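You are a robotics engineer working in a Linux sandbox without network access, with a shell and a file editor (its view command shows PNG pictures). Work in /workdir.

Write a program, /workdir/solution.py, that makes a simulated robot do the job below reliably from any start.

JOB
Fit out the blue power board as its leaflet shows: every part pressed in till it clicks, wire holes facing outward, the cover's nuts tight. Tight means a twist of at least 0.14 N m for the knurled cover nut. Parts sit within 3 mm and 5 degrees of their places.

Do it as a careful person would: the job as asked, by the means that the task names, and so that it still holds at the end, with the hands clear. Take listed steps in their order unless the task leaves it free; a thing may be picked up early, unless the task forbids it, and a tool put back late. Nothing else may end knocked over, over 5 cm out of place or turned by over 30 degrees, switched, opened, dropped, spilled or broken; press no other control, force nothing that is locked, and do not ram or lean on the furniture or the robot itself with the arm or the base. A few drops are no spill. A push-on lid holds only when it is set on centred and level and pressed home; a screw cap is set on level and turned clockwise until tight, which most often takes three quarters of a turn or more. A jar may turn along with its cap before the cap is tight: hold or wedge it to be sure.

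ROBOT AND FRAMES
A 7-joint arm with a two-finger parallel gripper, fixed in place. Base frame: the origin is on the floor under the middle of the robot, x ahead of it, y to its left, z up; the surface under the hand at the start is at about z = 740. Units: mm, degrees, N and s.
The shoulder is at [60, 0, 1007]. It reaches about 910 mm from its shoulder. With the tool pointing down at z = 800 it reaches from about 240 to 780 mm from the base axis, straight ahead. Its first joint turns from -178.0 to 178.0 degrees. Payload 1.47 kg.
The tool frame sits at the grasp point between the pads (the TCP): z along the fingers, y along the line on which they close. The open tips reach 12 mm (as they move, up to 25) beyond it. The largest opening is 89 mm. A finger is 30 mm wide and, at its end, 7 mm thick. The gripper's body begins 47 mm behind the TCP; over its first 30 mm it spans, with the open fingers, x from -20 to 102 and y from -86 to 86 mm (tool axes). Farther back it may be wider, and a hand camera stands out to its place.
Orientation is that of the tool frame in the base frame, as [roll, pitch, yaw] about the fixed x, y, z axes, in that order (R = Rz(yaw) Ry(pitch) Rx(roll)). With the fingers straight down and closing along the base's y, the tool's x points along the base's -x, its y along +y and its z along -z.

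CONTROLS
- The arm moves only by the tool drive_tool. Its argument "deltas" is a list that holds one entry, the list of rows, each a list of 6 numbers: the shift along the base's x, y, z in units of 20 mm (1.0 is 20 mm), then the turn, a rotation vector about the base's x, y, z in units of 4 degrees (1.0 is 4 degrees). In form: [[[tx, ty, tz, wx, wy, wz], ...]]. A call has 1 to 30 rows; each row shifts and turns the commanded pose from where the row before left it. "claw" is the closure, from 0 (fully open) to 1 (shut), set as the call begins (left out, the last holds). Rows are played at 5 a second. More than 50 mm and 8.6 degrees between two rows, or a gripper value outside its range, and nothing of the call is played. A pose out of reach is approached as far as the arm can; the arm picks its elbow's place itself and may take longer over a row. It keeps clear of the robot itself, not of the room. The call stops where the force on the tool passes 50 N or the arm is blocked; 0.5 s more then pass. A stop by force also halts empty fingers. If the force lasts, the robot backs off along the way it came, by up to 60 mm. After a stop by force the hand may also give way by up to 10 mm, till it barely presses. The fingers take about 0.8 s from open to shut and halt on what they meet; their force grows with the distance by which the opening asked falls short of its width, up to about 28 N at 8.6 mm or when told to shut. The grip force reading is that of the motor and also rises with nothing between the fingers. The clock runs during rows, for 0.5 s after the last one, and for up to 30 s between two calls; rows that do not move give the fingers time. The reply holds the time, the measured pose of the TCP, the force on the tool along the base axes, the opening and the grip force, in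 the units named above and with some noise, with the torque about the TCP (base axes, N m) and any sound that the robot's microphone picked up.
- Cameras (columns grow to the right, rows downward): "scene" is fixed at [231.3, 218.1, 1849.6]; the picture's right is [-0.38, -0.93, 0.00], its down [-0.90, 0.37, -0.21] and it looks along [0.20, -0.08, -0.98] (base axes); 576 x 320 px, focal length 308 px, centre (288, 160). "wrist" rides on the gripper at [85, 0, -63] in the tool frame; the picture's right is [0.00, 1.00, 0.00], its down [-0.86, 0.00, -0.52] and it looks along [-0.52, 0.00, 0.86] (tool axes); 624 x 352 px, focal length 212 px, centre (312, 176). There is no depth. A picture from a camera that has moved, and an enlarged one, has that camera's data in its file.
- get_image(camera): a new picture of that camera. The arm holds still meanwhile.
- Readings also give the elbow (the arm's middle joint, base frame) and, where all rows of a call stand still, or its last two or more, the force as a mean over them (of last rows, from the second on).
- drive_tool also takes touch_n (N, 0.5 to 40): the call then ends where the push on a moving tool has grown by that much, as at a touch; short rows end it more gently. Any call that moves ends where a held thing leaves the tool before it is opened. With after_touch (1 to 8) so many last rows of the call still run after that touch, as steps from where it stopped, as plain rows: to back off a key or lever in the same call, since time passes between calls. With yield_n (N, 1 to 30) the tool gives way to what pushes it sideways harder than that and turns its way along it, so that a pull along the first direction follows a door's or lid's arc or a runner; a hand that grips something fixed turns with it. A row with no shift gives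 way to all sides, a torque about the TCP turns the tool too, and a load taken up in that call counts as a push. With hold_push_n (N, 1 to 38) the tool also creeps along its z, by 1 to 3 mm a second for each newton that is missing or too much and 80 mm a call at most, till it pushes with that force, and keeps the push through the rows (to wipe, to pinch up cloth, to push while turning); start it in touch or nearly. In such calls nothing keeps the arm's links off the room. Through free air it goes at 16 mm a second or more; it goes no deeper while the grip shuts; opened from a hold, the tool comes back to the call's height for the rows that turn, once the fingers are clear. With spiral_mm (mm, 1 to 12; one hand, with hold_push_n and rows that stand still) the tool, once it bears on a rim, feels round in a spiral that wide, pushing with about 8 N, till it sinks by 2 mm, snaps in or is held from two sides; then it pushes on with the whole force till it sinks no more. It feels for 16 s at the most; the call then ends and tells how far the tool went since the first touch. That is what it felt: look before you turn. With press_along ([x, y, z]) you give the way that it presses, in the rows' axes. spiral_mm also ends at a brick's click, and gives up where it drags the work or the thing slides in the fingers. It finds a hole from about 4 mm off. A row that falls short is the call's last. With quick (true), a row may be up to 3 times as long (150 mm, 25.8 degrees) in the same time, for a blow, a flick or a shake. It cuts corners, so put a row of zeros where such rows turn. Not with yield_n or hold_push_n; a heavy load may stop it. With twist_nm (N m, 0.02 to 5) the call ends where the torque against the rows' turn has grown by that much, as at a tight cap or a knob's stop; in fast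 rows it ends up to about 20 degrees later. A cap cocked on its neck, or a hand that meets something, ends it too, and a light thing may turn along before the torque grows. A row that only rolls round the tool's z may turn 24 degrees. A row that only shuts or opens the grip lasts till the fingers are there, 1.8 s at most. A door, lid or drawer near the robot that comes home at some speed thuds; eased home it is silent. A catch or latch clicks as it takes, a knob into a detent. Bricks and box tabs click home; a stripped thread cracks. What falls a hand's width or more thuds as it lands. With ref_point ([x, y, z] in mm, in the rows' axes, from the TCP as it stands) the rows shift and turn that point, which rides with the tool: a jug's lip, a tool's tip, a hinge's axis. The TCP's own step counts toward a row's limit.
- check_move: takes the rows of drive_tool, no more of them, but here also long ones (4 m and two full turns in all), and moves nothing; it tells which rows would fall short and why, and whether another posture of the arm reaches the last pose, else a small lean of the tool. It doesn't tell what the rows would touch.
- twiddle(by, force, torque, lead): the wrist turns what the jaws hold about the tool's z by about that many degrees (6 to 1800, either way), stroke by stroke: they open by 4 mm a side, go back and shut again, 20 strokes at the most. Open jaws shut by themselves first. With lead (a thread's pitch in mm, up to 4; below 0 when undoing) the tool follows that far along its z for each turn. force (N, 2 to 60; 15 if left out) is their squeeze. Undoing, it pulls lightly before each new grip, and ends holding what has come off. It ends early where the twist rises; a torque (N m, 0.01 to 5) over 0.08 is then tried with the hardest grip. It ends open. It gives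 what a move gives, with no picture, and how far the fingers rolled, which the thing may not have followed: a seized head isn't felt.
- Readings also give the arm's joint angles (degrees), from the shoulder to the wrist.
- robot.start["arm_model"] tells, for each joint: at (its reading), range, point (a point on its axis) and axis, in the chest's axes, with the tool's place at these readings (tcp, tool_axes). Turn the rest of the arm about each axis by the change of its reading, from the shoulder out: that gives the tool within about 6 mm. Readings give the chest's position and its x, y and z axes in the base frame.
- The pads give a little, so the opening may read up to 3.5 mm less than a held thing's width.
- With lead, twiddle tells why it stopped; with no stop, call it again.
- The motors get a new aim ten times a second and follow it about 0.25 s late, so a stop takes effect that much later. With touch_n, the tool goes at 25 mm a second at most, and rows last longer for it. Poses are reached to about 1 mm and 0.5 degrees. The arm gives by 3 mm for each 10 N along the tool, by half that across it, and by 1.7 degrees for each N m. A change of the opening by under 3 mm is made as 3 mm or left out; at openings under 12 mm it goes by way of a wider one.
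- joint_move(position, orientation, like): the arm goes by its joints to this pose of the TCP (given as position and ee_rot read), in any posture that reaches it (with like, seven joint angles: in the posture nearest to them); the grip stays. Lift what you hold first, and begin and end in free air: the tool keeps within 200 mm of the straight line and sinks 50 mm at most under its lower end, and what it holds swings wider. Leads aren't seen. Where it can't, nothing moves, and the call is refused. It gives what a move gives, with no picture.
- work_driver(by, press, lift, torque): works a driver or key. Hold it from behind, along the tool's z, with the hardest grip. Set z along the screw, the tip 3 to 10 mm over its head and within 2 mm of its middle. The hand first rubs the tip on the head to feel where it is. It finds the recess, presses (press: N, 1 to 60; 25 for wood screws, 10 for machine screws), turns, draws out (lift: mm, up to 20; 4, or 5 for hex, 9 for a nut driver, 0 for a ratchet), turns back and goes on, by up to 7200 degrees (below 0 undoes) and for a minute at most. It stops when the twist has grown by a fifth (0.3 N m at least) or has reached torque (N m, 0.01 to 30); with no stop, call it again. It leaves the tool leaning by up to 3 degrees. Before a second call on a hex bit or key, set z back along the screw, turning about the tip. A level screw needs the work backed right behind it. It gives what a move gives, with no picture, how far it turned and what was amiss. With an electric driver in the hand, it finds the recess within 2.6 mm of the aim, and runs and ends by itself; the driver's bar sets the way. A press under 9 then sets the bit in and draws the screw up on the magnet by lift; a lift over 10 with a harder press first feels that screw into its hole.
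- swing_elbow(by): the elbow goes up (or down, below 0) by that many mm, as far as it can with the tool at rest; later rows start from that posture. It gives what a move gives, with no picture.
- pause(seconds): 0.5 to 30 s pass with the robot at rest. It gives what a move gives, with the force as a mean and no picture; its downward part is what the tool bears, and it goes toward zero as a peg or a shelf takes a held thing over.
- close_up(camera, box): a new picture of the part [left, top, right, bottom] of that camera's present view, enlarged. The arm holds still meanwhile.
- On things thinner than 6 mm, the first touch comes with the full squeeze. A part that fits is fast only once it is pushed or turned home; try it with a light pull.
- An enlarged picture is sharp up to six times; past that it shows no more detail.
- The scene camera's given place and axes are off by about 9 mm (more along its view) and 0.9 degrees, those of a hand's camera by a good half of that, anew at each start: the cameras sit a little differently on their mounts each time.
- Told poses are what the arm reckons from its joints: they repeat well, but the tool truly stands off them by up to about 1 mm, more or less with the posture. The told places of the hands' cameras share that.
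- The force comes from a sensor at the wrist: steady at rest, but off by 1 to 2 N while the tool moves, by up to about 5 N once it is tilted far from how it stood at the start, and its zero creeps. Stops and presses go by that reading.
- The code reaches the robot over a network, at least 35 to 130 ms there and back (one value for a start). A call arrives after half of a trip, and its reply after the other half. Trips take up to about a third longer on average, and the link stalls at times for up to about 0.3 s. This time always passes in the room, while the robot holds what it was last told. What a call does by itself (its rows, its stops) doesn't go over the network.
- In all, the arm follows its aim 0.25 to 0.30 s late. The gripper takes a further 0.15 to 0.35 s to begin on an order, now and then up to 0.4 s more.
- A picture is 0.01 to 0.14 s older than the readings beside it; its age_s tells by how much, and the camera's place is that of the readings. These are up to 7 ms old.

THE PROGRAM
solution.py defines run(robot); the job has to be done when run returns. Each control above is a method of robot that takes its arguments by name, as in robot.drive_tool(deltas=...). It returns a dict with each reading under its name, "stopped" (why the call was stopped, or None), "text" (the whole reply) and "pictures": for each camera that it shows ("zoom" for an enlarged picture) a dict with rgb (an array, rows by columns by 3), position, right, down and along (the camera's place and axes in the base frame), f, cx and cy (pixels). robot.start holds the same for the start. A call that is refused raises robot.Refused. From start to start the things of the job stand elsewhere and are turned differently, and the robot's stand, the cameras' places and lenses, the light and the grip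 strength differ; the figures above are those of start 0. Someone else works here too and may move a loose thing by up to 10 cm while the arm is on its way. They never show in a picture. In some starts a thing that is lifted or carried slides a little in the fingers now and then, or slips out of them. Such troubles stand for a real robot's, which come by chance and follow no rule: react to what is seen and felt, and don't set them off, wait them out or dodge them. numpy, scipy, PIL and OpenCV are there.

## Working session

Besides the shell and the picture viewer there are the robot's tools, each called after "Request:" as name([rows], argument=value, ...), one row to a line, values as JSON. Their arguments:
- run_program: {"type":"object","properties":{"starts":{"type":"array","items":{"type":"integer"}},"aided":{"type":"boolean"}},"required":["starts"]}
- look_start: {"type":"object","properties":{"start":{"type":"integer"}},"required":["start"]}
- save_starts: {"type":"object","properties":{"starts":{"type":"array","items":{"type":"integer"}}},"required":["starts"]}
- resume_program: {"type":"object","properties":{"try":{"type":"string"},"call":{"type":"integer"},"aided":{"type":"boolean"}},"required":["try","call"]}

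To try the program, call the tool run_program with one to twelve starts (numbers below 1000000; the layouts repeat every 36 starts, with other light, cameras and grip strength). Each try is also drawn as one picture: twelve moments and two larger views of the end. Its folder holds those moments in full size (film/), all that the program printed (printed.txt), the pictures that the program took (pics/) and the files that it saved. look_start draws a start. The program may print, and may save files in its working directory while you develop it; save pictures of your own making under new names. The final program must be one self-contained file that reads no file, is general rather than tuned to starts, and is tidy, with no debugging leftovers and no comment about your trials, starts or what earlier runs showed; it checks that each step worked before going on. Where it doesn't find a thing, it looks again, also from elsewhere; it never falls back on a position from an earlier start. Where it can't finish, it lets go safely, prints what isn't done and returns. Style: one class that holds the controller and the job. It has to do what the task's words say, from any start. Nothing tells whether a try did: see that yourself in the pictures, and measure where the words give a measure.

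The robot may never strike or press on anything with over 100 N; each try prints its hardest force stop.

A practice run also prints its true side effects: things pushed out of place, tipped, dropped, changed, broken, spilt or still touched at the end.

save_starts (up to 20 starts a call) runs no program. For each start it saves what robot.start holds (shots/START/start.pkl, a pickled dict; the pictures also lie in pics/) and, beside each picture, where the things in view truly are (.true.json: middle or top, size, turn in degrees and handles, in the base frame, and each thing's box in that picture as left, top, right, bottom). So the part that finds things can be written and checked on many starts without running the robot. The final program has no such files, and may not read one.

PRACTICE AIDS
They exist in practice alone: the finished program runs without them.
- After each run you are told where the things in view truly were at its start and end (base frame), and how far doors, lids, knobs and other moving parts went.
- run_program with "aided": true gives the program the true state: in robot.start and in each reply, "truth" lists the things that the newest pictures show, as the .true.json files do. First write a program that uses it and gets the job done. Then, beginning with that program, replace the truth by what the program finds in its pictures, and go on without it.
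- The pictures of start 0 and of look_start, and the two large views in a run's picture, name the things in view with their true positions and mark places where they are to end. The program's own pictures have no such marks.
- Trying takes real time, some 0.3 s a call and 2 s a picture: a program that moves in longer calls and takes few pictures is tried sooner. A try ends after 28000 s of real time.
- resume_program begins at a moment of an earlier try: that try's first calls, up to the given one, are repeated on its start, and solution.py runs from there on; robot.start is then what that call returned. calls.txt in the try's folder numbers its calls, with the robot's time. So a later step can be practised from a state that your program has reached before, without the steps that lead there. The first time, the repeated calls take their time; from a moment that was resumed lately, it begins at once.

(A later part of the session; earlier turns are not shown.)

```bash
cd /workdir/dev; cat src/e_search.py src/g_world.py
```

```text
# ---------------------------------------------------------------- searching for a part's pose

BINS = 8


def ridges(view):
    """The strength (0 to 1) and the doubled direction of the edges in a view."""
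    if view.ridge is None:
        tensor = [np.sum(a * b, 2) for a, b in ((view.dx, view.dx), (view.dy, view.dy), (view.dx, view.dy))]
        ridge = cv2.morphologyEx(np.sqrt(tensor[0] + tensor[1]), cv2.MORPH_TOPHAT, np.ones((7, 7), np.uint8))
        ridge = np.maximum(ridge - 2 * view.grain, 0)
        view.ridge, view.direction = ridge / (ridge + 0.012), np.arctan2(2 * tensor[2], tensor[0] - tensor[1])
    return np.where(view.explained, np.minimum(view.ridge, 0.3), view.ridge), view.direction


def make_patch(view, centre, radius, cell, colour):
    """The view about a point, one pixel to a cell (mm): the nearness of edges by direction, and the colour."""
    middle, depth = project(view, centre)
    zoom, half = view.f / depth * cell, int(radius / cell)
    low = np.clip(middle - half * zoom - 4, 0, view.size - 2).astype(int)
    high = np.clip(middle + half * zoom + 4, low + 2, view.size).astype(int)
    window = np.s_[low[1]:high[1], low[0]:high[0]]
    ridge, direction = (image[window] for image in ridges(view))
    warp = np.c_[np.eye(2) * zoom, middle - half * zoom - low]
    grow, step = np.ones((int(zoom / 2) * 2 + 1,) * 2, np.uint8), np.ones((3, 3), np.uint8)

    def cut(image):
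        return cv2.warpAffine(image.astype(np.float32), warp, (2 * half + 1,) * 2,
                              flags=cv2.INTER_LINEAR | cv2.WARP_INVERSE_MAP, borderValue=0.3)

    layers = []
    for k in range(BINS):
        layer = ridge * np.clip((np.cos(direction - 2 * np.pi * k / BINS) - 0.3) / 0.5, 0, 1)
        layer = cut(cv2.dilate(cv2.GaussianBlur(layer, (3, 3), 0.6), grow))
        near = cv2.dilate(layer, step)
        layers.append(np.maximum(layer, np.maximum(0.8 * near, 0.45 * cv2.dilate(near, step))))
    layers.append(cut(likeness(view, colour)[window]))
    return Record(view=view, layers=np.ravel(layers), middle=middle, zoom=zoom, half=half)


@lru_cache(maxsize=None)
def sphere_points(count):
    k = np.arange(count) + 0.5
    z, a = 1 - 2 * k / count, np.pi * (1 + 5 ** 0.5) * k
    return np.c_[np.sqrt(1 - z * z) * np.cos(a), np.sqrt(1 - z * z) * np.sin(a), z]


def edge_worth(shape, index, contour):
    kind = shape.kind[index]
    return shape.span[index] * np.where(kind == PIN, 1.3, np.where(contour, 1.0, 0.5))


def aspects(shape, count=56):
    """For many directions of view, a fixed number of the edge samples that show, with their worth."""
    if shape.aspects is None:
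        picks, worths = [], []
        for way in sphere_points(400):
            index, _, contour = seen_edges(shape, shape.middle + way * 200)
            total = np.cumsum(edge_worth(shape, index, contour))
            picks.append(index[np.searchsorted(total, (np.arange(count) + 0.5) / count * total[-1])])
            worths.append(total[-1])
        shape.aspects = np.array(picks), np.array(worths)
    return shape.aspects


def coarse_poses(patches, shape, rotations, places, keep):
    """Tries each rotation with the shape's middle at each place, and returns the best poses."""
    picks, worths = aspects(shape)
    centre, across = places.mean(0), np.swapaxes(rotations, 1, 2)
    total = np.zeros((len(rotations), len(places)), np.float32)
    for patch in patches:
        view, size = patch.view, 2 * patch.half + 1
        aspect = np.argmax(unit(view.camera[:3, 3] - centre) @ rotations @ sphere_points(400).T, 1)
        index = picks[aspect]
        points = centre + (shape.points[index] - shape.middle) @ across
        pixels = project(view, points)[0]
        way = project(view, points + shape.tangent[index] @ across)[0] - pixels
        layer = np.round((np.arctan2(way[..., 1], way[..., 0]) / np.pi + 0.5) * BINS).astype(int) % BINS
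        inner = project(view, centre + (shape.core - shape.middle) @ across)[0]
        shifts = np.round((project(view, places)[0] - project(view, centre)[0]) / patch.zoom).astype(int)
        shifts, which = np.unique(shifts[:, 1] * size + shifts[:, 0], return_inverse=True)
        means = []
        for spots, layers in ((pixels, layer), (inner, BINS)):
            cell = np.round((spots - patch.middle) / patch.zoom).astype(int) + patch.half
            cell = (layers * size + cell[..., 1]) * size + cell[..., 0]
            means.append(np.stack([patch.layers.take(cell + shift, mode="clip").mean(1) for shift in shifts], 1))
        total += ((means[0] - 0.3) * (worths[aspect] / worths.mean())[:, None] ** 0.5 + 0.5 * means[1])[:, which]
    lowest = ((shape.corners - shape.middle) @ rotations[:, 2].T).min(0)[:, None] + places[:, 2]
    total[lowest < TABLE - 1 - shape.radius / 10] = -9
    poses = []
    for flat in np.argsort(-total, axis=None)[:1500]:
        r, p = np.unravel_index(flat, total.shape)
        if all(length(places[p] - place) > shape.radius / 3 or np.trace(rotations[r] @ other.T) < 2.86
               for place, other in poses):
            poses.append((places[p], rotations[r]))
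            if len(poses) == keep:
                break
    return [pose(place - rotation @ shape.middle, rotation) for place, rotation in poses]


def edge_support(views, shape, frame, drift=None):
    """How well a pose explains the edges: a score to compare poses by, and the share that is found."""
    score, hit, whole = 0.0, 0.0, 1e-6
    for k, view in enumerate(views):
        found = find_edges(view, shape, frame if drift is None else shifted(frame, drift[k]), 0.7)
        match = found.strength * np.exp(-(found.offset / np.maximum(0.45, 1.2 * found.pixel)) ** 2)
        worth = edge_worth(shape, found.index, found.contour)
        hit, whole = hit + worth @ match, whole + worth.sum()
        if view.screens:
            match = np.where(sample(view.explained, project(view, found.points)[0]), np.minimum(match, 0.45), match)
        score += worth @ (match - 0.3)
    return score / len(views), hit / whole


def silhouette(view, hulls, frame):
    mask = np.zeros(view.bare.shape, np.uint8)
    for hull in hulls:
        paint(mask, view, carry(frame, hull), 1)
    return (mask > 0) & open_mask(view)


def rate(views, shape, colour, frame, drift):
    """A pose with its score, the share of its edges that show, and how much of it has the colour."""
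    score, share = edge_support(views, shape, frame, drift)
    fills = []
    for view, shift in zip(views, drift):
        body = silhouette(view, shape.hulls, shifted(frame, shift))
        area = np.sum(likeness(view, colour)[body] - 0.5)
        if shape.blades:
            blades = silhouette(view, shape.blades, shifted(frame, shift)) & ~body
            area += np.sum(likeness(view, shape.metal)[blades] - 0.4)
        score += 0.6 * area * (project(view, frame[:3, 3])[1] / view.f) ** 2 / len(views)
        fills += [likeness(view, colour)[body].mean()] if body.any() else []
    sunk = TABLE - 1.5 - carry(frame, shape.corners)[:, 2].min()
    return Record(shape=shape, colour=colour, frame=frame, drift=drift, share=share, fill=np.mean(fills or 0),
                  score=score - shape.radius * max(0, sunk))


def best_of(*matches):
    return max(matches, key=lambda found: found.score)


def refine(views, shape, colour, frame, reach=2.5, **options):
    frame, drift = fit_shape(views, shape, frame, (reach, 0.65 * reach, 0.4 * reach, 0.8, 0.5), **options)
    return rate(views, shape, colour, frame, drift)


@lru_cache(maxsize=None)
def rotations_of(alike, resting):
    """Rotations in which a part lies or stands flat, or all rotations."""
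    ups = [Z, -Z, X, Y, -X, -Y] if resting else sphere_points(150)
    if alike < 90:
        ups = [turn(Y * tilt)[:, 2] for tilt in range(0, 181, 90 if resting else 15)]
    elif alike == 180:
        ups = [up for up in ups if up[0] + 0.01 * up[1] >= 0]
    tilts = [aligning(up, Z) if up[2] > -0.999 else turn(X * 180) for up in ups]
    return np.array([turn(Z * yaw) @ tilt for tilt in tilts for yaw in range(0, 360, 10 if resting else 15)])


def grid_places(centre, radius, levels, step):
    line = np.arange(-int(radius / step), int(radius / step) + 1) * step
    return np.array([(centre[0] + a, centre[1] + b, z) for a in line for b in line for z in levels
                     if a * a + b * b <= radius * radius + 1])


def match_part(views, shape, colour, spot, radius, thorough=True):
    """The pose of a part, with its middle within radius of a spot, that fits the views best."""
    cell = shape.radius / 15
    low = min(np.ptp(shape.corners, axis=0)) / 2
    levels = TABLE + np.arange(low, shape.radius * 0.7 + 12 + max(0, spot[2] - TABLE - 16), 2.6 * cell)
    centre = np.r_[spot[:2], levels.mean()]
    patches = [make_patch(view, centre, radius + 1.5 * shape.radius + 15, cell, colour) for view in views]
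    places = grid_places(centre, radius, levels, 2 * cell)
    frames = coarse_poses(patches, shape, rotations_of(shape.alike, True), places, 7)
    best = best_of(*(refine(views, shape, colour, frame, 2.5 * cell) for frame in frames))
    if thorough:
        middle = carry(best.frame, shape.middle)
        places = grid_places(middle, 3.2 * cell, middle[2] + np.array([-2, 0, 2]) * cell, 2 * cell)
        frames = coarse_poses(patches, shape, rotations_of(shape.alike, False), places, 6)
        best = best_of(best, *(refine(views, shape, colour, frame, 2.5 * cell) for frame in frames))
    return best


def stripe_sign(views, found):
    """How clearly a relay's white stripe shows where a match has it, from 0 to 1."""
    stripe, top = rectangle(*STRIPE[:3], 19, 0.6, 1)[:, :3], rectangle(0, 0, STRIPE[2], 23, 13, 1)[:, :3]
    signs = [0.0]
    for view, shift in zip(views, found.drift):
        frame = shifted(found.frame, shift)
        if unit(view.camera[:3, 3] - frame[:3, 3]) @ frame[:3, 2] > 0.35:
            white, rest = (sample(view.colour, project(view, carry(frame, line))[0]).min(1) for line in (stripe, top))
            signs.append(np.clip(np.log((np.percentile(white, 25) + 10) / (np.median(rest) + 10)) / 0.3, 0, 1))
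    return max(signs)


def telling_marks(views, found):
    """What a match's score leaves out: a relay's stripe, and that a nut's collar hardly shows from above."""
    if found.shape is RELAY:
        return 25 * stripe_sign(views, found)
    return 9 * (found.shape is NUT and found.frame[2, 2] < -0.8)


def best_turn(views, found):
    """Tries a found part in the other rotations that give it nearly the same outline."""
    shape, middle = found.shape, found.shape.body.mean(0)
    swaps = [pose(middle - rotation @ middle, rotation) for rotation in Rotation.create_group("O").as_matrix()
             if np.allclose(np.abs(rotation) @ np.ptp(shape.body, axis=0), np.ptp(shape.body, axis=0), atol=3.1)
             and np.trace(rotation) < 2.9 and (shape.alike == 360 or rotation[2, 2] < 0.5)]
    others = [refine(views, shape, found.colour, found.frame @ swap, 2.0) for swap in swaps]
    return max([found] + others, key=lambda other: other.score + telling_marks(views, other))


def across_fins(views, found):
    """The module's fins fit nearly as well an edge further on, and either way round: tries those poses."""
    for _ in range(3):
        starts = product((0, 180), np.linspace(-4.5, 4.5, 7), (-4, -2, 0, 2, 4))
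        best = best_of(*(refine(views, MODULE, found.colour, found.frame @ flat_pose(x, 0, z, yaw), 1.2)
                         for yaw, x, z in starts))
        if best.score < found.score + 10:
            break
        found = best
    return found


def shade_of(views, found):
    """A found part's own colour, in the palette's terms; a vivid one shows best where it is deepest."""
    shades = []
    for view, shift in zip(views, found.drift):
        mask = silhouette(view, found.shape.hulls, shifted(found.frame, shift))
        if mask.sum() > 20:
            depth = length(view.chroma)
            mask &= depth >= np.percentile(depth[mask], 0 if tone_of(found.colour) == tone_of(None) else 55)
            brightness = np.log(np.median(view.colour[mask].max(1)) / view.light)
            shades.append(np.r_[np.median(view.chroma[mask], 0), brightness])
    return np.median(shades, 0) if shades else np.zeros(3)


def colour_gap(shade, colour):
    """How far a shade is from a colour of the palette; brightness tells most about the greys."""
    wanted = np.array(PALETTE[colour])
    depth = wanted[:2] @ wanted[:2]
    paler = np.clip(shade[:2] @ wanted[:2] / max(depth, 0.01), 0.75, 1.25)
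    brighter = shade[2] + 0.06 - wanted[2]
    return np.hypot(length(shade[:2] - paler * wanted[:2]), (0.25 if depth > 0.01 else 0.5) * brighter)


# ---------------------------------------------------------------- the table seen from above

CORNER, EXTENT = np.array([100.0, -720.0]), np.array([900.0, 1500.0])


def table_grid(cell, z):
    x, y = np.meshgrid(*[a + np.arange(0, b, cell) for a, b in zip(CORNER, EXTENT)], indexing="ij")
    return np.stack([x, y, np.full(x.shape, z)], -1).astype(np.float32)


def cells(heights, points):
    """The cells of a map of the table that these points lie over."""
    scale = heights.shape[0] / EXTENT[0]
    return tuple(np.clip(((points[..., k] - CORNER[k]) * scale + 0.5).astype(np.int32), 0, heights.shape[k] - 1)
                 for k in range(2))


def mosaic(views, feature, cell, z):
    """The mean over the views of a feature's image on the level z, and how many views see each cell."""
    grid, total, count = table_grid(cell, z), None, 0
    for view in views:
        pixels, depth = project(view, grid)
        seen = (depth > 20) & ((pixels > 2) & (pixels < view.size - 3)).all(-1)
        seen &= sample(open_mask(view).astype(np.uint8), pixels) > 0
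        rows, columns = np.flatnonzero(seen.any(1)), np.flatnonzero(seen.any(0))
        image = np.atleast_3d(feature(view).astype(np.float32))
        total = np.zeros(grid.shape[:2] + image.shape[2:], np.float32) if total is None else total
        if seen.any():
            window = np.s_[rows[0]:rows[-1] + 1, columns[0]:columns[-1] + 1]
            values = [sample(image[..., k], pixels[window]) for k in range(image.shape[2])]
            total[window] += np.dstack(values) * seen[window][..., None]
        count = count + seen
    return total / np.maximum(count, 1).astype(np.float32)[..., None], count


def rectangles(image, cell, size, count):
    """The best places for a rectangle that is higher in this map than what lies around it."""
    side = int(length(image.shape)) | 1
    best, found = np.full(image.shape, -9, np.float32), []
    yaws = np.zeros(image.shape)
    inner = np.round(np.array(size) / cell / 2).astype(int) * 2 - 1
    outer = inner + 2 * int(round(9 / cell)) + 2
    for yaw in range(0, 180, 2):
        spin = turn(Z * -yaw)[:2, :2]
        warp = np.c_[spin, side // 2 - spin @ image.shape / 2]
        turned = cv2.warpAffine(image.T, warp, (side, side), borderMode=cv2.BORDER_REPLICATE)
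        sums = [cv2.boxFilter(turned, -1, (int(a), int(b)), normalize=False) for a, b in (inner, inner + 2, outer)]
        score = sums[0] / inner.prod() - (sums[2] - sums[1]) / (outer.prod() - (inner + 2).prod())
        score = cv2.warpAffine(score, warp, image.shape, flags=cv2.INTER_LINEAR | cv2.WARP_INVERSE_MAP).T
        yaws[score > best], best = yaw, np.maximum(best, score)
    for _ in range(count):
        i, j = np.unravel_index(np.argmax(best), best.shape)
        found.append((best[i, j], flat_pose(*(CORNER + np.array([i, j]) * cell), TABLE, yaws[i, j])))
        best[max(0, i - int(50 / cell)):i + int(50 / cell), max(0, j - int(50 / cell)):j + int(50 / cell)] = -9
    return found


def views_of(views, point, count, margin=15):
    """Those views that show a point best: near, and from different sides."""
    showing = [view for view in views if in_sight(view, point[None], margin)[0]]
    showing.sort(key=lambda view: project(view, point)[1] / view.f * (2 - unit(view.camera[:3, 3] - point)[2]))
    return showing[:count]


FLAT = (9, 9, 1, 0.5, 0.5, 9)


def likely_shifts(views, shape, frame, radius, count):
    """Tries all level shifts of a pose up to radius, and returns the poses that meet the most edges."""
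    line = np.linspace(-radius, radius, 29)
    shifts, total = np.stack(np.meshgrid(line, line, [0.0], indexing="ij"), -1).reshape(-1, 3), 0
    for view in views:
        index, points, _ = seen_edges(shape, carry(inverse(frame), view.camera[:3, 3]))
        points = carry(frame, points)
        good = np.flatnonzero(in_sight(view, points))
        good = good[::len(good) // 400 + 1]
        pixels, depth = project(view, points[good] + shifts[:, None])
        ahead = points[good] + shape.tangent[index[good]] @ frame[:3, :3].T
        way = unit(project(view, ahead)[0] - project(view, points[good])[0])
        ridge, direction = ridges(view)
        blur = max(0.7, 0.5 * (line[1] - line[0]) * view.f / np.median(depth)) if len(good) else 1
        field = np.dstack([ridge * np.cos(direction), ridge * np.sin(direction)])
        field = sample(cv2.GaussianBlur(field, (0, 0), blur), pixels)
        total = total + np.sum(field * np.c_[way[:, 1] ** 2 - way[:, 0] ** 2, -2 * way[:, 0] * way[:, 1]], (1, 2))
    total = total.reshape(len(line), -1)
    tops = np.where(total >= ndimage.maximum_filter(total, 3), total, -np.inf).ravel()
    return shifted(frame, shifts[np.argsort(-tops)[:count]])


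def fit_fixture(views, shape, frame, radius=14, spread=FLAT):
    """Fits the board or a tray near a pose: the best pose, and the share of its edges that show."""
    fits = [fit_shape(views, shape, start, (2, 1.5, 1.2, 1, 0.7, 0.5), spread, slack=0.7)
            for start in [frame, *likely_shifts(views, shape, frame, radius, 4)]]
    frame, drift = max(fits, key=lambda fit: edge_support(views, shape, *fit)[0])
    return frame, edge_support(views, shape, frame, drift)[1]


def find_fixture(views, filled, cell, shape):
    """The pose of the board or of a tray, or None; filled is the map of what isn't bare table."""
    best, least = None, 0.3
    for contrast, guess in rectangles(filled, cell, shape.size, 4):
        near = views_of(views, guess[:3, 3], 4, -30)
        for yaw in (0, 180) * bool(near and contrast > 0.6):
            rough, _ = fit_shape(near, shape.plate, guess @ flat_pose(0, 0, 0, yaw), (8, 6, 4, 3, 2), FLAT)
            frame, share = fit_fixture(near, shape, rough, 10)
            if share > least:
                best, least = frame, share
    return best


def find_cover(views, compared):
    """The cover's place, or None. The table looks a little warmer through it; on darker things it shows
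    as a change, if the views were compared with older ones."""
    maps, _ = mosaic(views, lambda view: np.dstack([view.tinge @ (1, -1) * view.bare, view.bare]), 3, TABLE + 9)
    signs = maps[..., 0] * cv2.erode((maps[..., 1] > 0.9).astype(np.uint8), np.ones((3, 3), np.uint8))
    if compared:
        signs = signs + 0.09 * mosaic(views, lambda view: view.changed, 3, TABLE + 30)[0][..., 0]
    contrast, frame = rectangles(signs.astype(np.float32), 3, (194, 36), 1)[0]
    return frame if contrast > 0.03 else None


def carve(views):
    """Heights above the table, in cells of 4 mm, of all that is neither bare table nor a known thing."""
    for view in views:
        known = (view.backdrop > 0) & ((view.backdrop != tone_of(None)) | (length(view.chroma) < 0.45))
        view.clear = cv2.morphologyEx((view.bare | known).astype(np.uint8), cv2.MORPH_OPEN, np.ones((5, 5), np.uint8))
    levels = (2, 10, 20, 30, 45, 65, 100, 150, 500)
    heights = solid = None
    for level, above in zip(levels, levels[1:]):
        share, count = mosaic(views, lambda view: view.clear, 4, TABLE + level)
        closed = share[..., 0] * count < 0.5
        if heights is None:
            heights, solid, doubtful = np.zeros(closed.shape, np.float32), closed, share[..., 0] < 0.95
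        solid = solid & closed
        heights[solid | closed & doubtful & (count > 0) & (level <= 30)] = above
    return heights


def bulky(heights):
    """Where a map of heights shows something far larger than any part."""
    labels, _ = ndimage.label(ndimage.binary_opening(heights > 0, np.ones((3, 3))))
    return (np.bincount(labels.ravel()) * 16 > 6000)[labels] & (labels > 0)


def peaks(image, shunned, least):
    """The highest places of a map with cells of 2 mm, as (value, point)."""
    smooth = cv2.GaussianBlur(image, (0, 0), 2)
    tops = (smooth >= ndimage.maximum_filter(smooth, 7)) & (image > least) & ~shunned
    found = [(image[i, j], np.r_[CORNER + np.array([i, j]) * 2, TABLE + 8]) for i, j in np.argwhere(tops)]
    return sorted(found, key=lambda peak: -peak[0])


def signs_of(view, colour):
    """Where a part of this colour may be. On a backdrop like it, its sharp edges and bright marks tell."""
    masked = view.backdrop == tone_of(colour)
    if not masked.any():
        return likeness(view, colour)
    strange = cv2.erode(masked.astype(np.uint8), np.ones((9, 9), np.uint8)) > 0
    bright = strange & (view.colour[..., 0] > 2 * np.median(view.colour[masked][:, 0]) + 10)
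    sharp = strange & (ridges(view)[0] > 0.6) & (cv2.dilate(view.explained, np.ones((5, 5), np.uint8)) == 0)
    marks = cv2.GaussianBlur((sharp + 3.0 * bright).astype(np.float32), (0, 0), 6)
    return np.where(masked, 0.75 * marks / (marks + 0.08), likeness(view, colour))


def keepsake(view):
    """As much of a view as it takes to tell later what has changed."""
    return Record(colour=view.colour.astype(np.float16), camera=view.camera, f=view.f, centre=view.centre)


def add_changes(view, old):
    """Marks where a view differs from an older one from the same place."""
    pixels = np.mgrid[:view.size[1], :view.size[0]][::-1].transpose(1, 2, 0)
    before = np.log(sample(old.colour.astype(np.float32), project(old, on_level(view, pixels, TABLE + 10))[0]) + 10)
    now, near = np.log(view.colour + 10), np.ones((5, 5), np.uint8)
    now -= np.median(now - before, (0, 1))
    changed = np.maximum(now - cv2.dilate(before, near), cv2.erode(before, near) - now).max(2) > 0.16
    view.changed = cv2.morphologyEx(changed.astype(np.uint8), cv2.MORPH_CLOSE, np.ones((9, 9), np.uint8))


def new_signs_of(view, colour):
    """Where something of this colour has come to lie since the older view."""
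    return view.changed * np.minimum(1, 2 * likeness(view, colour))


def plausible(found):
    """Whether a match is good enough; on a backdrop of the part's own colour only edges tell."""
    vivid = found.fill > 0.62 and tone_of(found.colour) != tone_of(None)
    least = 0.2 if vivid else 0.3 if 0.62 < found.fill < 0.9 else 0.38
    return found.score > 25 and found.fill > 0.38 and found.share > least


def take_stock(views, missing, known, signs_in, least, shunned, ground):
    """Looks for the missing parts where their signs pass least, away from the known ones, and gives
    each that it finds its pose. Two maps tell where not to look, and how high a part may lie."""
    colours = sorted({part.colour for part in missing})
    maps, _ = mosaic(views, lambda view: np.dstack([signs_in(view, colour) for colour in colours]), 2, TABLE + 8)
    maps = cv2.GaussianBlur(maps, (0, 0), 1.6).reshape(maps.shape)
    taken, scores, matches = [(part.shape, part.frame) for part in known], [], []
    for value, spot in peaks(maps.max(2), np.kron(shunned, np.ones((2, 2), bool)), least)[:10 + 3 * len(missing)]:
        near = views_of(views, spot + Z * 14, 4)
        spot[2] += min(50, ground[cells(ground, spot)])
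        signs = dict(zip(colours, maps[tuple(((spot[:2] - CORNER) / 2).astype(int))]))
        kinds = {(id(part.shape), part.colour): part for part in missing if signs[part.colour] > 0.6 * value
                 and all(length(spot[:2] - place[:2]) > 15 for place in part.refuted)}
        if not near or not kinds or any(within(shape, frame, spot, 5) for shape, frame in taken):
            continue
        slack, share = (spot[2] - TABLE) / 4 + 2, 0.3 if value > 0.85 else 0.6
        tried = {kind: match_part(near, part.shape, part.colour, spot, slack + share * part.shape.radius, False)
                 for kind, part in kinds.items()}
        best = best_of(*tried.values())
        if best.fill > 0.3:
            best = best_of(best, match_part(near, best.shape, best.colour, carry(best.frame, best.shape.middle), 4))
        tried[id(best.shape), best.colour] = best
        middle = carry(best.frame, best.shape.middle)
        if not plausible(best) or any(within(shape, frame, middle, 2) for shape, frame in taken):
            continue
        taken.append((best.shape, best.frame))
        shade = shade_of(near, best)
        row = [tried.get((id(part.shape), part.colour)) for part in missing]
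        scores.append([0 if found is None or found.score < 0.6 * best.score else
                       found.score * np.exp(-(colour_gap(shade, found.colour) / 0.3) ** 2) for found in row])
        matches.append(row)
    for i, j in zip(*linear_sum_assignment(np.reshape(scores, (-1, len(missing))), maximize=True)):
        if scores[i][j] > 5:
            missing[j].frame = matches[i][j].frame


def within(shape, frame, point, margin):
    local = carry(inverse(frame), point)
    return bool((local > shape.corners.min(0) - margin).all() and (local < shape.corners.max(0) + margin).all())
```

```bash
cd /workdir/dev; cat src/h_plan.py
```

```text
# ---------------------------------------------------------------- what stands in the way

def skin(shape):
    """Points all over a shape, with the space about its pins and the lead-ins of its sockets."""
    if shape.skin is None:
        boxes = shape.boxes.copy()
        boxes[:, 1, 2] = np.maximum(boxes[:, 1, 2], 0)
        if shape.plate:
            boxes[:, 0, 2] = boxes[:, 1, 2] = boxes[:, 1, 2] + 0.7 * (boxes[:, 1, 2] > 10)
        shape.skin = np.vstack([box_points(box, 0.7) for box in boxes])
    return shape.skin


def widened(heights, reach):
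    return cv2.dilate(heights, cv2.getStructuringElement(cv2.MORPH_ELLIPSE, (2 * reach + 1,) * 2))


def footprint(things, margin):
    """Where these things stand, in cells of 4 mm."""
    mask = np.zeros((EXTENT / 4).astype(int), np.uint8)
    for thing in things:
        mask[cells(mask, carry(thing.frame, skin(thing.shape)))] = 1
    return widened(mask, margin // 4) > 0


def strangers(heights, things):
    """What of the carved heights is no known thing's fringe. What has no back to be seen is the
    leaflet, which leans away, or a wall; the rest is low kit."""
    solid = (heights > 0) & ~footprint(things, 8) & (bulky(heights) | ~footprint(things, 16))
    solid = ndimage.binary_opening(solid, np.ones((3, 3)))
    closed = ndimage.binary_closing(np.pad(solid, 4, mode="edge"), np.ones((7, 7)))[4:-4, 4:-4]
    behind = np.cumsum(np.logical_and.accumulate(closed[::-1], 0)[::-1], 0)
    beside = np.logical_and.accumulate(closed[:, ::-1], 1)[:, ::-1] & (table_grid(4, 0)[..., 1] > 450)
    heights = np.where(behind, 8 + 8.5 * behind, np.minimum(heights, 36) * solid)
    return np.where(beside, 600, heights).astype(np.float32)


def trimmed(foreign, point):
    """A map of unknown things with a cell of their margin taken off about a point."""
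    return np.where(length(table_grid(4, 0)[..., :2] - point[:2]) < 60, -widened(-foreign, 1), foreign)


def out_of_bounds(foreign):
    """Where no part is looked for: deep in the leaflet or a wall, and in or beyond other kit."""
    kit = (foreign > 0) & (foreign <= 36) & (table_grid(4, 0)[..., 1] < 0)
    kit = ndimage.binary_opening(ndimage.binary_closing(kit, np.ones((3, 3))), np.ones((15, 15)))
    beyond = np.logical_or.accumulate(kit[:, ::-1], 1)[:, ::-1]
    return ndimage.binary_erosion(beyond | (foreign > 36), iterations=3, border_value=1)


def make_terrain(things, foreign):
    """Heights above the table: as they are, and widened for fingers, hand and arm to keep away by."""
    grid = table_grid(4, TABLE)
    before = (grid[..., 0] < 290) & (np.abs(grid[..., 1]) < 450) & bulky(foreign)
    fine = np.roll(np.kron(foreign * ~before, np.ones((4, 4), np.float32)), (-2, -2), (0, 1))
    for thing in things:
        points = carry(thing.frame, skin(thing.shape))
        np.maximum.at(fine, cells(fine, points), (points[:, 2] - TABLE).astype(np.float32))
    coarse = widened(fine, 2)[::4, ::4].copy()
    low = np.where(fine > 60, -widened(-fine, 7), fine)  # fingertips find room under the leaflet's edge
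    return Record(fine=fine, snug=widened(low, 1), roomy=widened(fine, 4), wide=widened(coarse, 4),
                  arm=widened(coarse, 15), room=4 * ndimage.distance_transform_edt((coarse == 0) & ~before),
                  inland=4 * ndimage.distance_transform_edt(foreign == 0))


def clearance(heights, points):
    """How high the lowest of these points (the last axis but one) is above a map of heights."""
    return (points[..., 2] - TABLE - heights[cells(heights, points)]).min(-1)


def hand_room(terrain, tools, openings, fingers="snug"):
    """How high the hand is above what is under it, at any of these openings."""
    room = np.inf
    for opening in openings:
        tips, rest = hand_points(round(opening))
        room = np.minimum(room, clearance(getattr(terrain, fingers), carry(tools, tips)))
    return np.minimum(room, clearance(terrain.roomy, carry(tools, rest)) - 2.5)


def reachable(arm, terrain, tools):
    """The postures for these tool poses, and which of them the arm can take clear of everything."""
    joints, good = postures(arm, tools)
    return joints, good & (arm_room(arm, terrain, joints) > 0)


def arm_room(arm, terrain, joints):
    points = forward(arm, joints)[1]
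    forearm = points[:, 5, None] + np.linspace(0, 1, 5)[:, None] * (points[:, 3] - points[:, 5])[:, None]
    return clearance(terrain.arm, forearm) - 60


# ---------------------------------------------------------------- grasps

FIT, STAND, LAY, FETCH = range(4)
STEEPEST, PAD = 67.5, 15.0
RISKY = 8  # a grasp that costs more is put off till the part has been shoved into the open


def bearing_spots(shape, frame, closing):
    """Points of a part's body that the pads may bear on, and the width of a patch of them all."""
    low, high = shape.body
    way = closing @ frame[:3, :3]
    if shape.radial and abs(way[2]) < 0.5:
        return np.linspace(Z * low[2], Z * high[2], 25), high[2] - low[2]
    across = np.argmax(np.abs(way))
    if shape is MODULE and across == 1:
        low, high = shape.boxes[0]
    steps = (np.mgrid[:9, :9].reshape(2, -1).T - 4) / 9 * (0.5 if across == 2 else 1)
    spots = np.insert(steps, across, 0, 1) * (high - low)
    return spots + (low + high) / 2, np.sqrt(np.prod(np.delete(np.ptp(spots, axis=0), across))) * 9 / 8


def jaw_options(part):
    """Ways to close the jaws on a part: the direction, the part's pose once they have squared it,
    the corners that they have to span, and a cost."""
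    shape, frame = part.shape, part.frame
    body, middle = box_corners(shape.body), carry(frame, shape.body.mean(0))
    if shape.radial:
        level = unit(np.cross(frame[:3, 2], Z + 0.001 * X))
        for angle in range(0, 180, 15):
            closing = turn(frame[:3, 2] * angle) @ level
            if abs(closing[2]) < 0.55:
                yield closing, frame, shape.hulls[0], 3 * abs(closing[2])
    for k in (2,) if shape.radial else (1,) if shape is COVER else (0, 1, 2):
        axis, corners, cost = frame[:3, k], shape.corners if k == 2 else body, 5.0 * (k == 2)
        slope = abs(90 - angle_between(axis, Z))
        if 3 < slope < 42:
            yield axis, frame, corners, cost + slope / 25
        for skew in (0, -14, 14, -28, 28)[:1 if shape is COVER else 5] * bool(slope < 25):
            closing = turn(Z * skew) @ unit(axis * (1, 1, 0))
            spin = aligning(axis, closing)
            yield (closing, pose(middle - spin @ middle, spin) @ frame, corners,
                   cost + (slope > 3) * (0.5 + slope / 30) + abs(skew) / 3.5)


def grasp_rotations(closing, axis):
    """The tool's rotations with its jaws along closing, and the way up between its pads."""
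    up = unit(Z - closing * closing[2])
    side = np.cross(closing, up)
    along = np.degrees(np.arctan2(axis @ side, axis @ up))
    backs = [np.cos(a) * up + np.sin(a) * side for a in np.radians(np.r_[-67, -60:61:7.5, 67, -64, 64, along])]
    return up, side, np.array([np.c_[np.cross(back, jaws), jaws, -back] for back in backs
                               if angle_between(back, Z) < STEEPEST for jaws in (closing, -closing)])


@lru_cache(maxsize=256)
def hand_corners(opening):
    return np.vstack([box_corners(box) for box in list(hand_boxes(opening)) + HAND_REAR])


def resting_ways(shape, held, width):
    """How a part can be put down from these holds, which differ by shifts only: the purpose, the side
    that is then up, their costs, and from which of them the hand gets it near enough to the table."""
    sides = [X, -X, unit(X - Z), unit(-X - Z)] if shape is FUSE else [X, -X, Y, -Y]
    if shape.radial:
        sides = [unit(-held[0, 2, :3] * (1, 1, 0) + 1e-6 * X)]
    corners = hand_corners(round(width))
    for purpose, up in [(STAND, Z)] * shape.stands + [(LAY, side) for side in sides] + [(FETCH, -Z)]:
        way = held[0, :3, :3] @ up
        tilt = angle_between(way, -Z)
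        if tilt < STEEPEST + 2 and abs(way[1]) < 0.3:
            underside = held[:, :3, 3] @ way + (shape.corners @ up).min()
            room = (corners @ way - 2.5 * (corners[:, 2] < -20)).min() - underside
            fall = np.maximum(0, 1.2 * (purpose == STAND) - room)
            cost = (8 if shape is NUT else 4.5) * purpose + max(0, tilt - 30) / 12 + fall / 2 + (-0.9 < up[2] < 0)
            yield purpose, up, cost, fall < (11 if purpose == LAY else 7 if shape is NUT else 0.5)


def upright(shape, held):
    """Whether a hold is square, and lets the hand stand steeply enough to fit the part from above."""
    square = abs(held[1, 2]) < 0.08 and (shape.radial or np.abs(held[1, :2]).max() > 0.993)
    return square and angle_between(held[:3, 2], -Z) < (36 if shape.pins else 13)


def grasps_of(part, arm, terrain):
    """The ways to take a part that seem clear of the terrain, in bundles that differ by shifts only."""
    shape = part.shape
    for closing, squared, corners, cost in jaw_options(part):
        reach = carry(part.frame, corners) @ closing
        width, centre = np.ptp(carry(squared, corners) @ closing), carry(squared, shape.body.mean(0))
        centre = centre + closing * ((reach.min() + reach.max()) / 2 - centre @ closing)
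        spots, patch = bearing_spots(shape, squared, closing)
        spots, tip = carry(squared, spots), tip_of(width)
        up, side, rotations = grasp_rotations(closing, squared[:3, 2])
        within_reach = reachable(arm, terrain, pose(centre - rotations[:, :, 2] * tip, rotations))[1]
        top, depths = (spots @ up).max(), np.array([4.5, 7.5, 10, 13, 17, 21.0])
        sag = width / 2 * abs(part.frame[:3, :3] @ (closing @ squared[:3, :3]) @ up)
        offsets = np.arange(-16, 16.1, 1 if shape is FUSE else 2)
        for rotation in rotations[within_reach]:
            drop = PAD * abs(rotation[:, 0] @ up)
            deepest = pose(centre + offsets[:, None] * side + up * (top - depths[-1] + drop - centre @ up)
                           - rotation[:, 2] * tip, rotation)
            for play, fingers, dear in ((10, "roomy", 0), (9, "snug", 0.8), (4.5, "snug", 2.0)):
                opening = np.ptp(reach) + play
                lift = (0.6 - hand_room(terrain, deepest, (width, opening), fingers)) / up[2]
                lifts = np.maximum(lift[:, None], depths[-1] - depths)
                tools = shifted(deepest[:, None], lifts[..., None] * up)
                local = (spots - up * sag - tools[..., None, :3, 3]) @ rotation
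                inset = 2.5 if len(spots) == 25 else 0
                borne = (np.abs(local[..., 0]) < PAD - inset) & (local[..., 2] < tip - 0.3 - inset * drop / PAD)
                size = patch * borne.mean(-1) ** (1 if inset else 0.5)
                aside = np.abs(np.sum(borne * (local[..., 0] - local[..., 0].mean(-1, keepdims=True)), -1)
                               / np.maximum(borne.sum(-1), 1))
                costs = (cost + dear + 14 / np.maximum(size, 0.1) + 3 * np.maximum(0, 4.4 - size) + 0.08 * aside
                         + 0.02 * np.abs(local[..., 0].mean(-1)) + 0.5 * (lift[:, None] > lifts - 0.1)
                         + max(0, angle_between(rotation[:, 2], -Z) - 58) / 16)
                fresh = np.diff(lifts, prepend=99) < -0.5
                good = (size > 3.2) & fresh & (local[..., 2].min(-1) > tip - 36)
                if good.any():
                    yield Record(tools=tools[good], costs=costs[good], squared=squared, width=width,
                                 span=np.ptp(reach), opening=opening, up=up, fingers=fingers)
                if lift.min() < 1:
                    break


def seats_of(part, board):
    """The poses in which a part is fitted."""
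    yaws = range(0, 360, 30 if part.shape is NUT else part.shape.alike)
    return np.array([board.frame @ part.seat @ flat_pose(0, 0, 0, yaw) for yaw in yaws])


def cheapest(arm, terrain, joints, tools, costs, count=150):
    """The index of the tool pose that costs least, the way there included, among those within reach."""
    order = np.argsort(costs)
    for first in range(0, min(len(order), 6 * count), count):
        batch = order[first:first + count]
        there, good = reachable(arm, terrain, np.concatenate([tools[batch], shifted(tools[batch], Z * 60)]))
        good = good.reshape(2, -1).all(0)
        if good.any():
            total = costs[batch] + np.abs(there[:len(batch)] - joints).max(1) / 120 + strain(arm, there[:len(batch)])
            return batch[np.argmin(np.where(good, total, np.inf))]
    return None


def strain(arm, joints):
    """A cost for postures near the ends of the joints' ranges."""
    return np.maximum(0, 1 - np.minimum(joints - arm.limits[:, 0], arm.limits[:, 1] - joints).min(1) / 20)


def fitting_costs(scene, part, held, width, grace=0.0):
    """For each way that a part may sit (rows) and each of these holds: a cost, which grows with how far
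    the hand keeps the part from its seat, and is infinite where the socket wouldn't catch it."""
    shape, tools = part.shape, seats_of(part, scene.fixtures[0])[:, None] @ inverse(held)
    short = -hand_room(scene.terrain, tools, (width, width + 5))
    costs = 1.0 * (hand_room(scene.terrain, shifted(tools, Z * shape.caught), (width + 6,), "roomy") < 0)
    tilt = angle_between(held[:, :3, 2], -Z)
    if shape.pins:
        return np.where(short < shape.caught + grace, costs + tilt / 14 + 0.5 * np.maximum(0, short + 1), np.inf)
    tips = carry(inverse(held), [(side * PAD, 0, tip_of(width)) for side in (-1, 1)])
    return np.where((short < 6) & (tips[..., 2].min(-1) > 1.8 - grace), costs + tilt / 3, np.inf)


def seat_for(scene, part, held, width, grace=0.0):
    """The pose in which to fit a part that is held so, or None."""
    if not upright(part.shape, held):
        return None
    frames, costs = seats_of(part, scene.fixtures[0]), fitting_costs(scene, part, held[None], width, grace)[:, 0]
    good = np.isfinite(costs)
    best = cheapest(scene.arm, scene.terrain, scene.joints, shifted(frames[good], Z * 6) @ inverse(held), costs[good])
    return None if best is None else frames[good][best]


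def free_spots(scene, count=24):
    """Places on the bare table with room about them, each with a cost; near ones are better."""
    grid, terrain = table_grid(4, TABLE), scene.terrain
    costs = np.maximum(0, 105 - terrain.room) / 25 + np.maximum(0, 130 - terrain.inland) / 50 + 99 * (terrain.room < 36)
    costs += np.abs(length(grid[..., :2]) - 470) / 60
    for end in (scene.fixtures[0].frame, forward(scene.arm, scene.joints[None])[0][0]):
        costs += length(grid[..., :2] - end[:2, 3]) / 350
    spots = []
    for _ in range(count):
        best = np.unravel_index(np.argmin(costs), costs.shape)
        spots.append((grid[best].astype(float), costs[best]))
        costs[length(grid - grid[best]) < 45] = 999
    return [spot for spot in spots if spot[1] < 99]


def next_grasps(shape, frames, up, tilt):
    """For a part at rest with this side up: tool poses, so far off the vertical, that would right it."""
    centres, tools = carry(frames, shape.body.mean(0)), []
    centres[:, 2] = np.maximum(TABLE + 1, centres[:, 2] - 5)
    for way in [Z] if abs(up[2]) < 0.8 else [X, -X, Y, -Y]:
        outward = frames[:, :3, :3] @ way
        rotations = turn(Z * bearing_of(-outward)[:, None]) @ turn(Y * -tilt) @ DOWN
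        tools.append(pose(centres + rotations @ (PAD + 0.7, 0, -25), rotations))
    return np.stack(tools, 1)


def place_for(scene, shape, held, width, up):
    """The pose in which to set a held part down on the table with this side up, or None."""
    terrain = scene.terrain
    rest = pose(Z * -(shape.corners @ up).min(), aligning(up, Z) if up[2] > -0.99 else turn(X * 180))
    rest[:2, 3] -= carry(rest, shape.middle)[:2]
    places = [(flat_pose(*spot, yaw) @ rest, cost) for spot, cost in free_spots(scene) for yaw in range(0, 360, 20)]
    if not places:
        return None
    frames, costs = map(np.array, zip(*places))
    lift = np.maximum(0, -hand_room(terrain, frames @ inverse(held), (width, width + 10), "roomy"))
    lift += 99 * (clearance(terrain.wide, carry(frames, skin(shape)[::len(skin(shape)) // 200])) < -0.5)
    good = lift < min(lift.min(), 13) + 0.5
    frames, costs = shifted(frames, lift[:, None] * Z)[good], costs[good]
    if up[2] < 0.5 and good.any():
        strains = 0
        for tilt in (60, 67):
            ahead = next_grasps(shape, frames, up, tilt).reshape(-1, 4, 4)
            joints, fine = reachable(scene.arm, terrain, ahead)
            fine &= reachable(scene.arm, terrain, shifted(ahead, Z * 70))[1]
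            fine &= hand_room(terrain, ahead, (shape.radius * 2 + 10,), "roomy") > 0
            strains = strains + np.where(fine, 3 * strain(scene.arm, joints), 8).reshape(len(frames), -1)
        costs += strains.min(1)
    best = cheapest(scene.arm, terrain, scene.joints, frames @ inverse(held), costs)
    return None if best is None else frames[best]


def choose_grasp(scene, part, to_fit=True):
    """The grasp that brings a part nearest to being fitted, or None."""
    shape, choices = part.shape, []
    for bundle in grasps_of(part, scene.arm, scene.terrain):
        held = inverse(bundle.tools) @ bundle.squared
        risks = bundle.costs + sum(3.0 for failed in part.failed if gap(failed, bundle.tools[0])[1] < 25)
        ways = list(resting_ways(shape, held, bundle.width))
        if to_fit and upright(shape, held[0]):
            costs = fitting_costs(scene, part, held, bundle.width)
            if np.isfinite(costs).any():
                tools = shifted(seats_of(part, scene.fixtures[0]), Z * 20) @ inverse(held[0])
                cost = costs[reachable(scene.arm, scene.terrain, tools)[1]].min(0, initial=np.inf)
                ways.append((FIT, Z, cost + gap(bundle.squared, part.frame)[1] / 3, np.isfinite(cost)))
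        for purpose, _, cost, good in ways:
            total = risks + cost + 2 * part.aims.count(purpose) + (risks > RISKY) * 2 * risks
            best = np.flatnonzero(good)[np.argsort(total[good])][:3]
            choices += [(total[k], purpose, bundle, bundle.tools[k], held[k], risks[k]) for k in best]
    for cost, purpose, bundle, tool, held, risk in sorted(choices, key=lambda choice: choice[0])[:600]:
        path = shifted(tool, np.array([0, 6, 12, 24, 40])[:, None] * bundle.up)
        if (hand_room(scene.terrain, path, (bundle.opening,), bundle.fingers).min() > 0
                and reachable(scene.arm, scene.terrain, path[::4])[1].all()
                and (purpose != FIT or seat_for(scene, part, held, bundle.width) is not None)):
            return Record(tool=tool, held=held, purpose=purpose, cost=cost, risk=risk, width=bundle.width,
                          span=bundle.span, opening=bundle.opening, up=bundle.up)
    return None


def roomier_ways(terrain, part, least):
    """Level shifts that take a part toward where it has at least so much more room, each with its worth."""
    shape = part.shape
    points = carry(part.frame, skin(shape)[::len(skin(shape)) // 300])
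    middle, floor = carry(part.frame, shape.body.mean(0)), points[:, 2].min() - TABLE
    points[:, :2] += 0.22 * (middle - points)[:, :2]
    walls, ledge = (-widened(-terrain.fine, reach) for reach in (1, 5))
    room = np.minimum(ndimage.distance_transform_edt(terrain.snug < max(0, floor) + 3), shape.radius + 14)
    spans = np.arange(0, 130, 4.0)
    for way in turn(Z * np.arange(0, 360, 15)[:, None])[:, :, 0]:
        above = clearance(walls, points + spans[:, None, None] * way)
        ends = middle + spans[:, None] * way
        inland = terrain.inland[cells(terrain.inland, ends)]
        free = np.logical_and.accumulate((above > min(0, above[0]) - 1) & (inland >= min(inland[0], 45)))
        worth = room[cells(room, ends)] - spans / 16 - np.maximum(0, length(ends[:, :2]) - 740) / 4
        worth[1:] -= 5 * np.logical_or.accumulate(ledge[cells(ledge, ends[1:])] < floor - 3)
        best = 3 + np.argmax(np.where(free, worth, -np.inf)[3:])
        if free[best] and worth[best] > worth[0] + least:
            yield worth[best], way * min(spans[best], 70)
            if spans[best] > 44:
                yield worth[best] - 4, way * 36


def choose_shove(scene, part, least):
    """How to shove a part into the open with one finger of the open hand, which is rolled so that the
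    other finger stays high: the pose to begin in, the hand's way and the part's; or None."""
    terrain, shape, choices = scene.terrain, part.shape, []
    points, middle = carry(part.frame, skin(shape)), carry(part.frame, shape.body.mean(0))
    top, crowded = points[length(points[:, :2] - middle[:2]) < 6, 2].max(), Record(**vars(terrain))
    crowded.snug = terrain.snug.copy()
    for spread in sphere_points(14) * (1.8, 1.8, 0):
        np.maximum.at(crowded.snug, cells(crowded.snug, points + spread), (points[:, 2] - TABLE).astype(np.float32))
    holds = [(yaw, tilt, edge, side) for yaw in range(0, 360, 30) for side in (-1, 1)
             for tilt, edge in ((0, 0), (0, 12), (0, -12), (18, -15), (-18, 15), (38, -15), (-38, 15))]
    yaws, tilts, edges, sides = np.array(holds).T
    leaning_hands = turn(Z * yaws[:, None]) @ DOWN @ turn(X * 10 * sides[:, None]) @ turn(Y * tilts[:, None])
    tips = np.c_[edges, sides * (WIDEST / 2 + 3.5), np.full(len(holds), tip_of(WIDEST))]
    fitting = (leaning_hands[:, 0, 2] > -0.4) & (leaning_hands[:, 0, 2] < 0.2)
    for worth, way in sorted(roomier_ways(terrain, part, least), key=lambda pair: -pair[0]):
        if len(choices) > 400:
            break
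        hands, along = turn(Z * bearing_of(way)) @ leaning_hands[fitting], unit(way)
        rear = ((middle - points) @ along).max()
        for back in (5, 8, 13, 21):
            tools = pose(middle - along * (rear + back) - np.einsum("nij,nj->ni", hands, tips[fitting]), hands)
            rooms = [hand_room(terrain, shifted(tools, share * (way + along * back)), (WIDEST,))
                     for share in np.linspace(0, 1, 15)]
            lift = 0.5 - np.min(rooms + [hand_room(crowded, tools, (WIDEST,))], 0)
            bite = np.minimum(top - middle[2] - lift, 6)
            costs = (1.5 * (6 - bite) - 3 * np.abs(along @ hands)[:, 1] + np.abs(edges[fitting]) / 10
                     + back / 8 - worth / 3)
            choices += [(costs[k], shifted(tools[k], Z * lift[k]), way + along * (back - 3), way)
                        for k in np.flatnonzero(bite > 2.2)]
    for _, tool, stroke, way in sorted(choices, key=lambda choice: choice[0])[:300]:
        if reachable(scene.arm, terrain, shifted(tool, np.array([Z * 60, Z * 0, stroke])))[1].all():
            return Record(tool=tool, stroke=stroke, way=way)
    return None


def on_support(shape, frame, terrain):
    """A pose that was seen to sink into the table or a tray's floor, or to float just over it, put onto it."""
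    corners = carry(frame, np.vstack(shape.hulls + [shape.corners[shape.corners[:, 2] < 0]]))
    floor = TABLE + np.minimum(-widened(-terrain.fine, 3)[cells(terrain.fine, corners)], TRAY_TOP)
    sunk = (floor - corners[:, 2]).max()
    return shifted(frame, Z * sunk * (sunk > -1.2))


# ---------------------------------------------------------------- viewpoints and routes

def in_the_open(terrain, tools, opening, load=None):
    """How high the hand, and the points of what it carries, are above all that is near them."""
    points = hand_points(round(opening))[1][::2]
    points = np.vstack([points, hand_corners(round(opening))] + ([] if load is None else [load]))
    return clearance(terrain.wide, carry(tools, points))


def viewpoints(scene, mount, point, radius, distance, count):
    """Tool poses from which the camera sees a ball about a point from different sides."""
    ways = np.array([turn(Z * azimuth) @ turn(Y * polar)[:, 2]
                     for polar in (12, 32, 46) for azimuth in range(0, 360, 30)])
    spans = np.arange(radius, distance, 3.0)
    hidden_by = -clearance(scene.terrain.snug, point + spans[:, None] * ways[:, None])
    tools, looks, costs = [], [], []
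    for way, blocked in zip(ways, hidden_by):
        for yaw in (0, 60, -60, 120, -120, 180):
            for far in (1, 1.3):
                tool = viewing_pose(mount, point + way * distance * far, point, bearing_of(point) + yaw)
                x, y, z = carry(inverse(tool @ mount), point)
                ball = carry(inverse(tool), point + 0.8 * radius * sphere_points(12))
                framed = abs(x) < 0.75 * z and -0.6 * z < y < 0.3 * z
                if framed and not hidden(ball, mount[:3, 3], hand_boxes(WIDEST)).any():
                    tools.append(tool)
                    looks.append(way)
                    costs.append(np.clip(blocked + 3, 0, 9) / 3 + 3 * (far - 1) + abs(x / z) / 2)
    tools, looks, costs = map(np.array, (tools, looks, costs))
    joints, good = reachable(scene.arm, scene.terrain, tools)
    good &= in_the_open(scene.terrain, tools, WIDEST) > 25
    chosen, last, spread = [], scene.joints, np.full(len(tools), 48.0)
    for _ in range(count * good.any()):
        total = costs + strain(scene.arm, joints) + np.abs(joints - last).max(1) / 130 - spread / 12
        best = np.argmin(np.where(good, total - (not chosen) * (looks[:, 2] < 0.9), np.inf))
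        chosen.append(tools[best])
        last, spread = joints[best], np.minimum(spread, angle_between(looks, looks[best]))
    return chosen


def way_out(scene, tool, opening, load, height):
    """Tool poses that lead up to a height and then away from tall things, ending in the open."""
    lowest = carry(tool, np.vstack([hand_corners(round(opening)), load]))[:, 2].min()
    above = shifted(tool, Z * max(0, TABLE + height - lowest))
    inward = unit((np.array([430, 0, 0]) - above[:3, 3]) * (1, 1, 0))
    tries = shifted(above, np.array([inward * far + Z * up for far in (0, 25, 50, 90, 140) for up in (0, 30)]))
    room = np.minimum(in_the_open(scene.terrain, tries, opening, load) - 15, 0)
    return [above, tries[np.argmax(room - 99 * ~reachable(scene.arm, scene.terrain, tries)[1])]]


def route_to(scene, target, opening, load):
    """Postures that lead from the arm's present one to a pose in the open, clear of everything."""
    arm, last, best = scene.arm, postures(scene.arm, target[None])[0][0], (-np.inf, None)
    ends = forward(arm, np.array([scene.joints, last]))[0][:, :3, 3]
    reaches = length(ends[:, :2])
    for inward, up in ((0, 0), (40, 50), (100, 120), (170, 220)):
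        shares = np.maximum(reaches - inward, np.minimum(reaches, 380)) / reaches
        stops = [bent_to(arm, joints, end * (share, share, 1) + Z * up)
                 for joints, end, share in zip((scene.joints, last), ends, shares) if up]
        route = [scene.joints]
        for stop in stops + [last]:
            route += joint_route(arm, route[-1], stop)
        path = np.vstack([np.linspace(a, b, int(np.abs(b - a).max() / 4) + 2) for a, b in zip(route, route[1:])])
        room = min(in_the_open(scene.terrain, forward(arm, path)[0], opening, load).min(),
                   arm_room(arm, scene.terrain, path).min() + 20)
        best = max(best, (room, route[1:]), key=lambda pair: pair[0])
        if room > 10:
            break
    return best[1]
```

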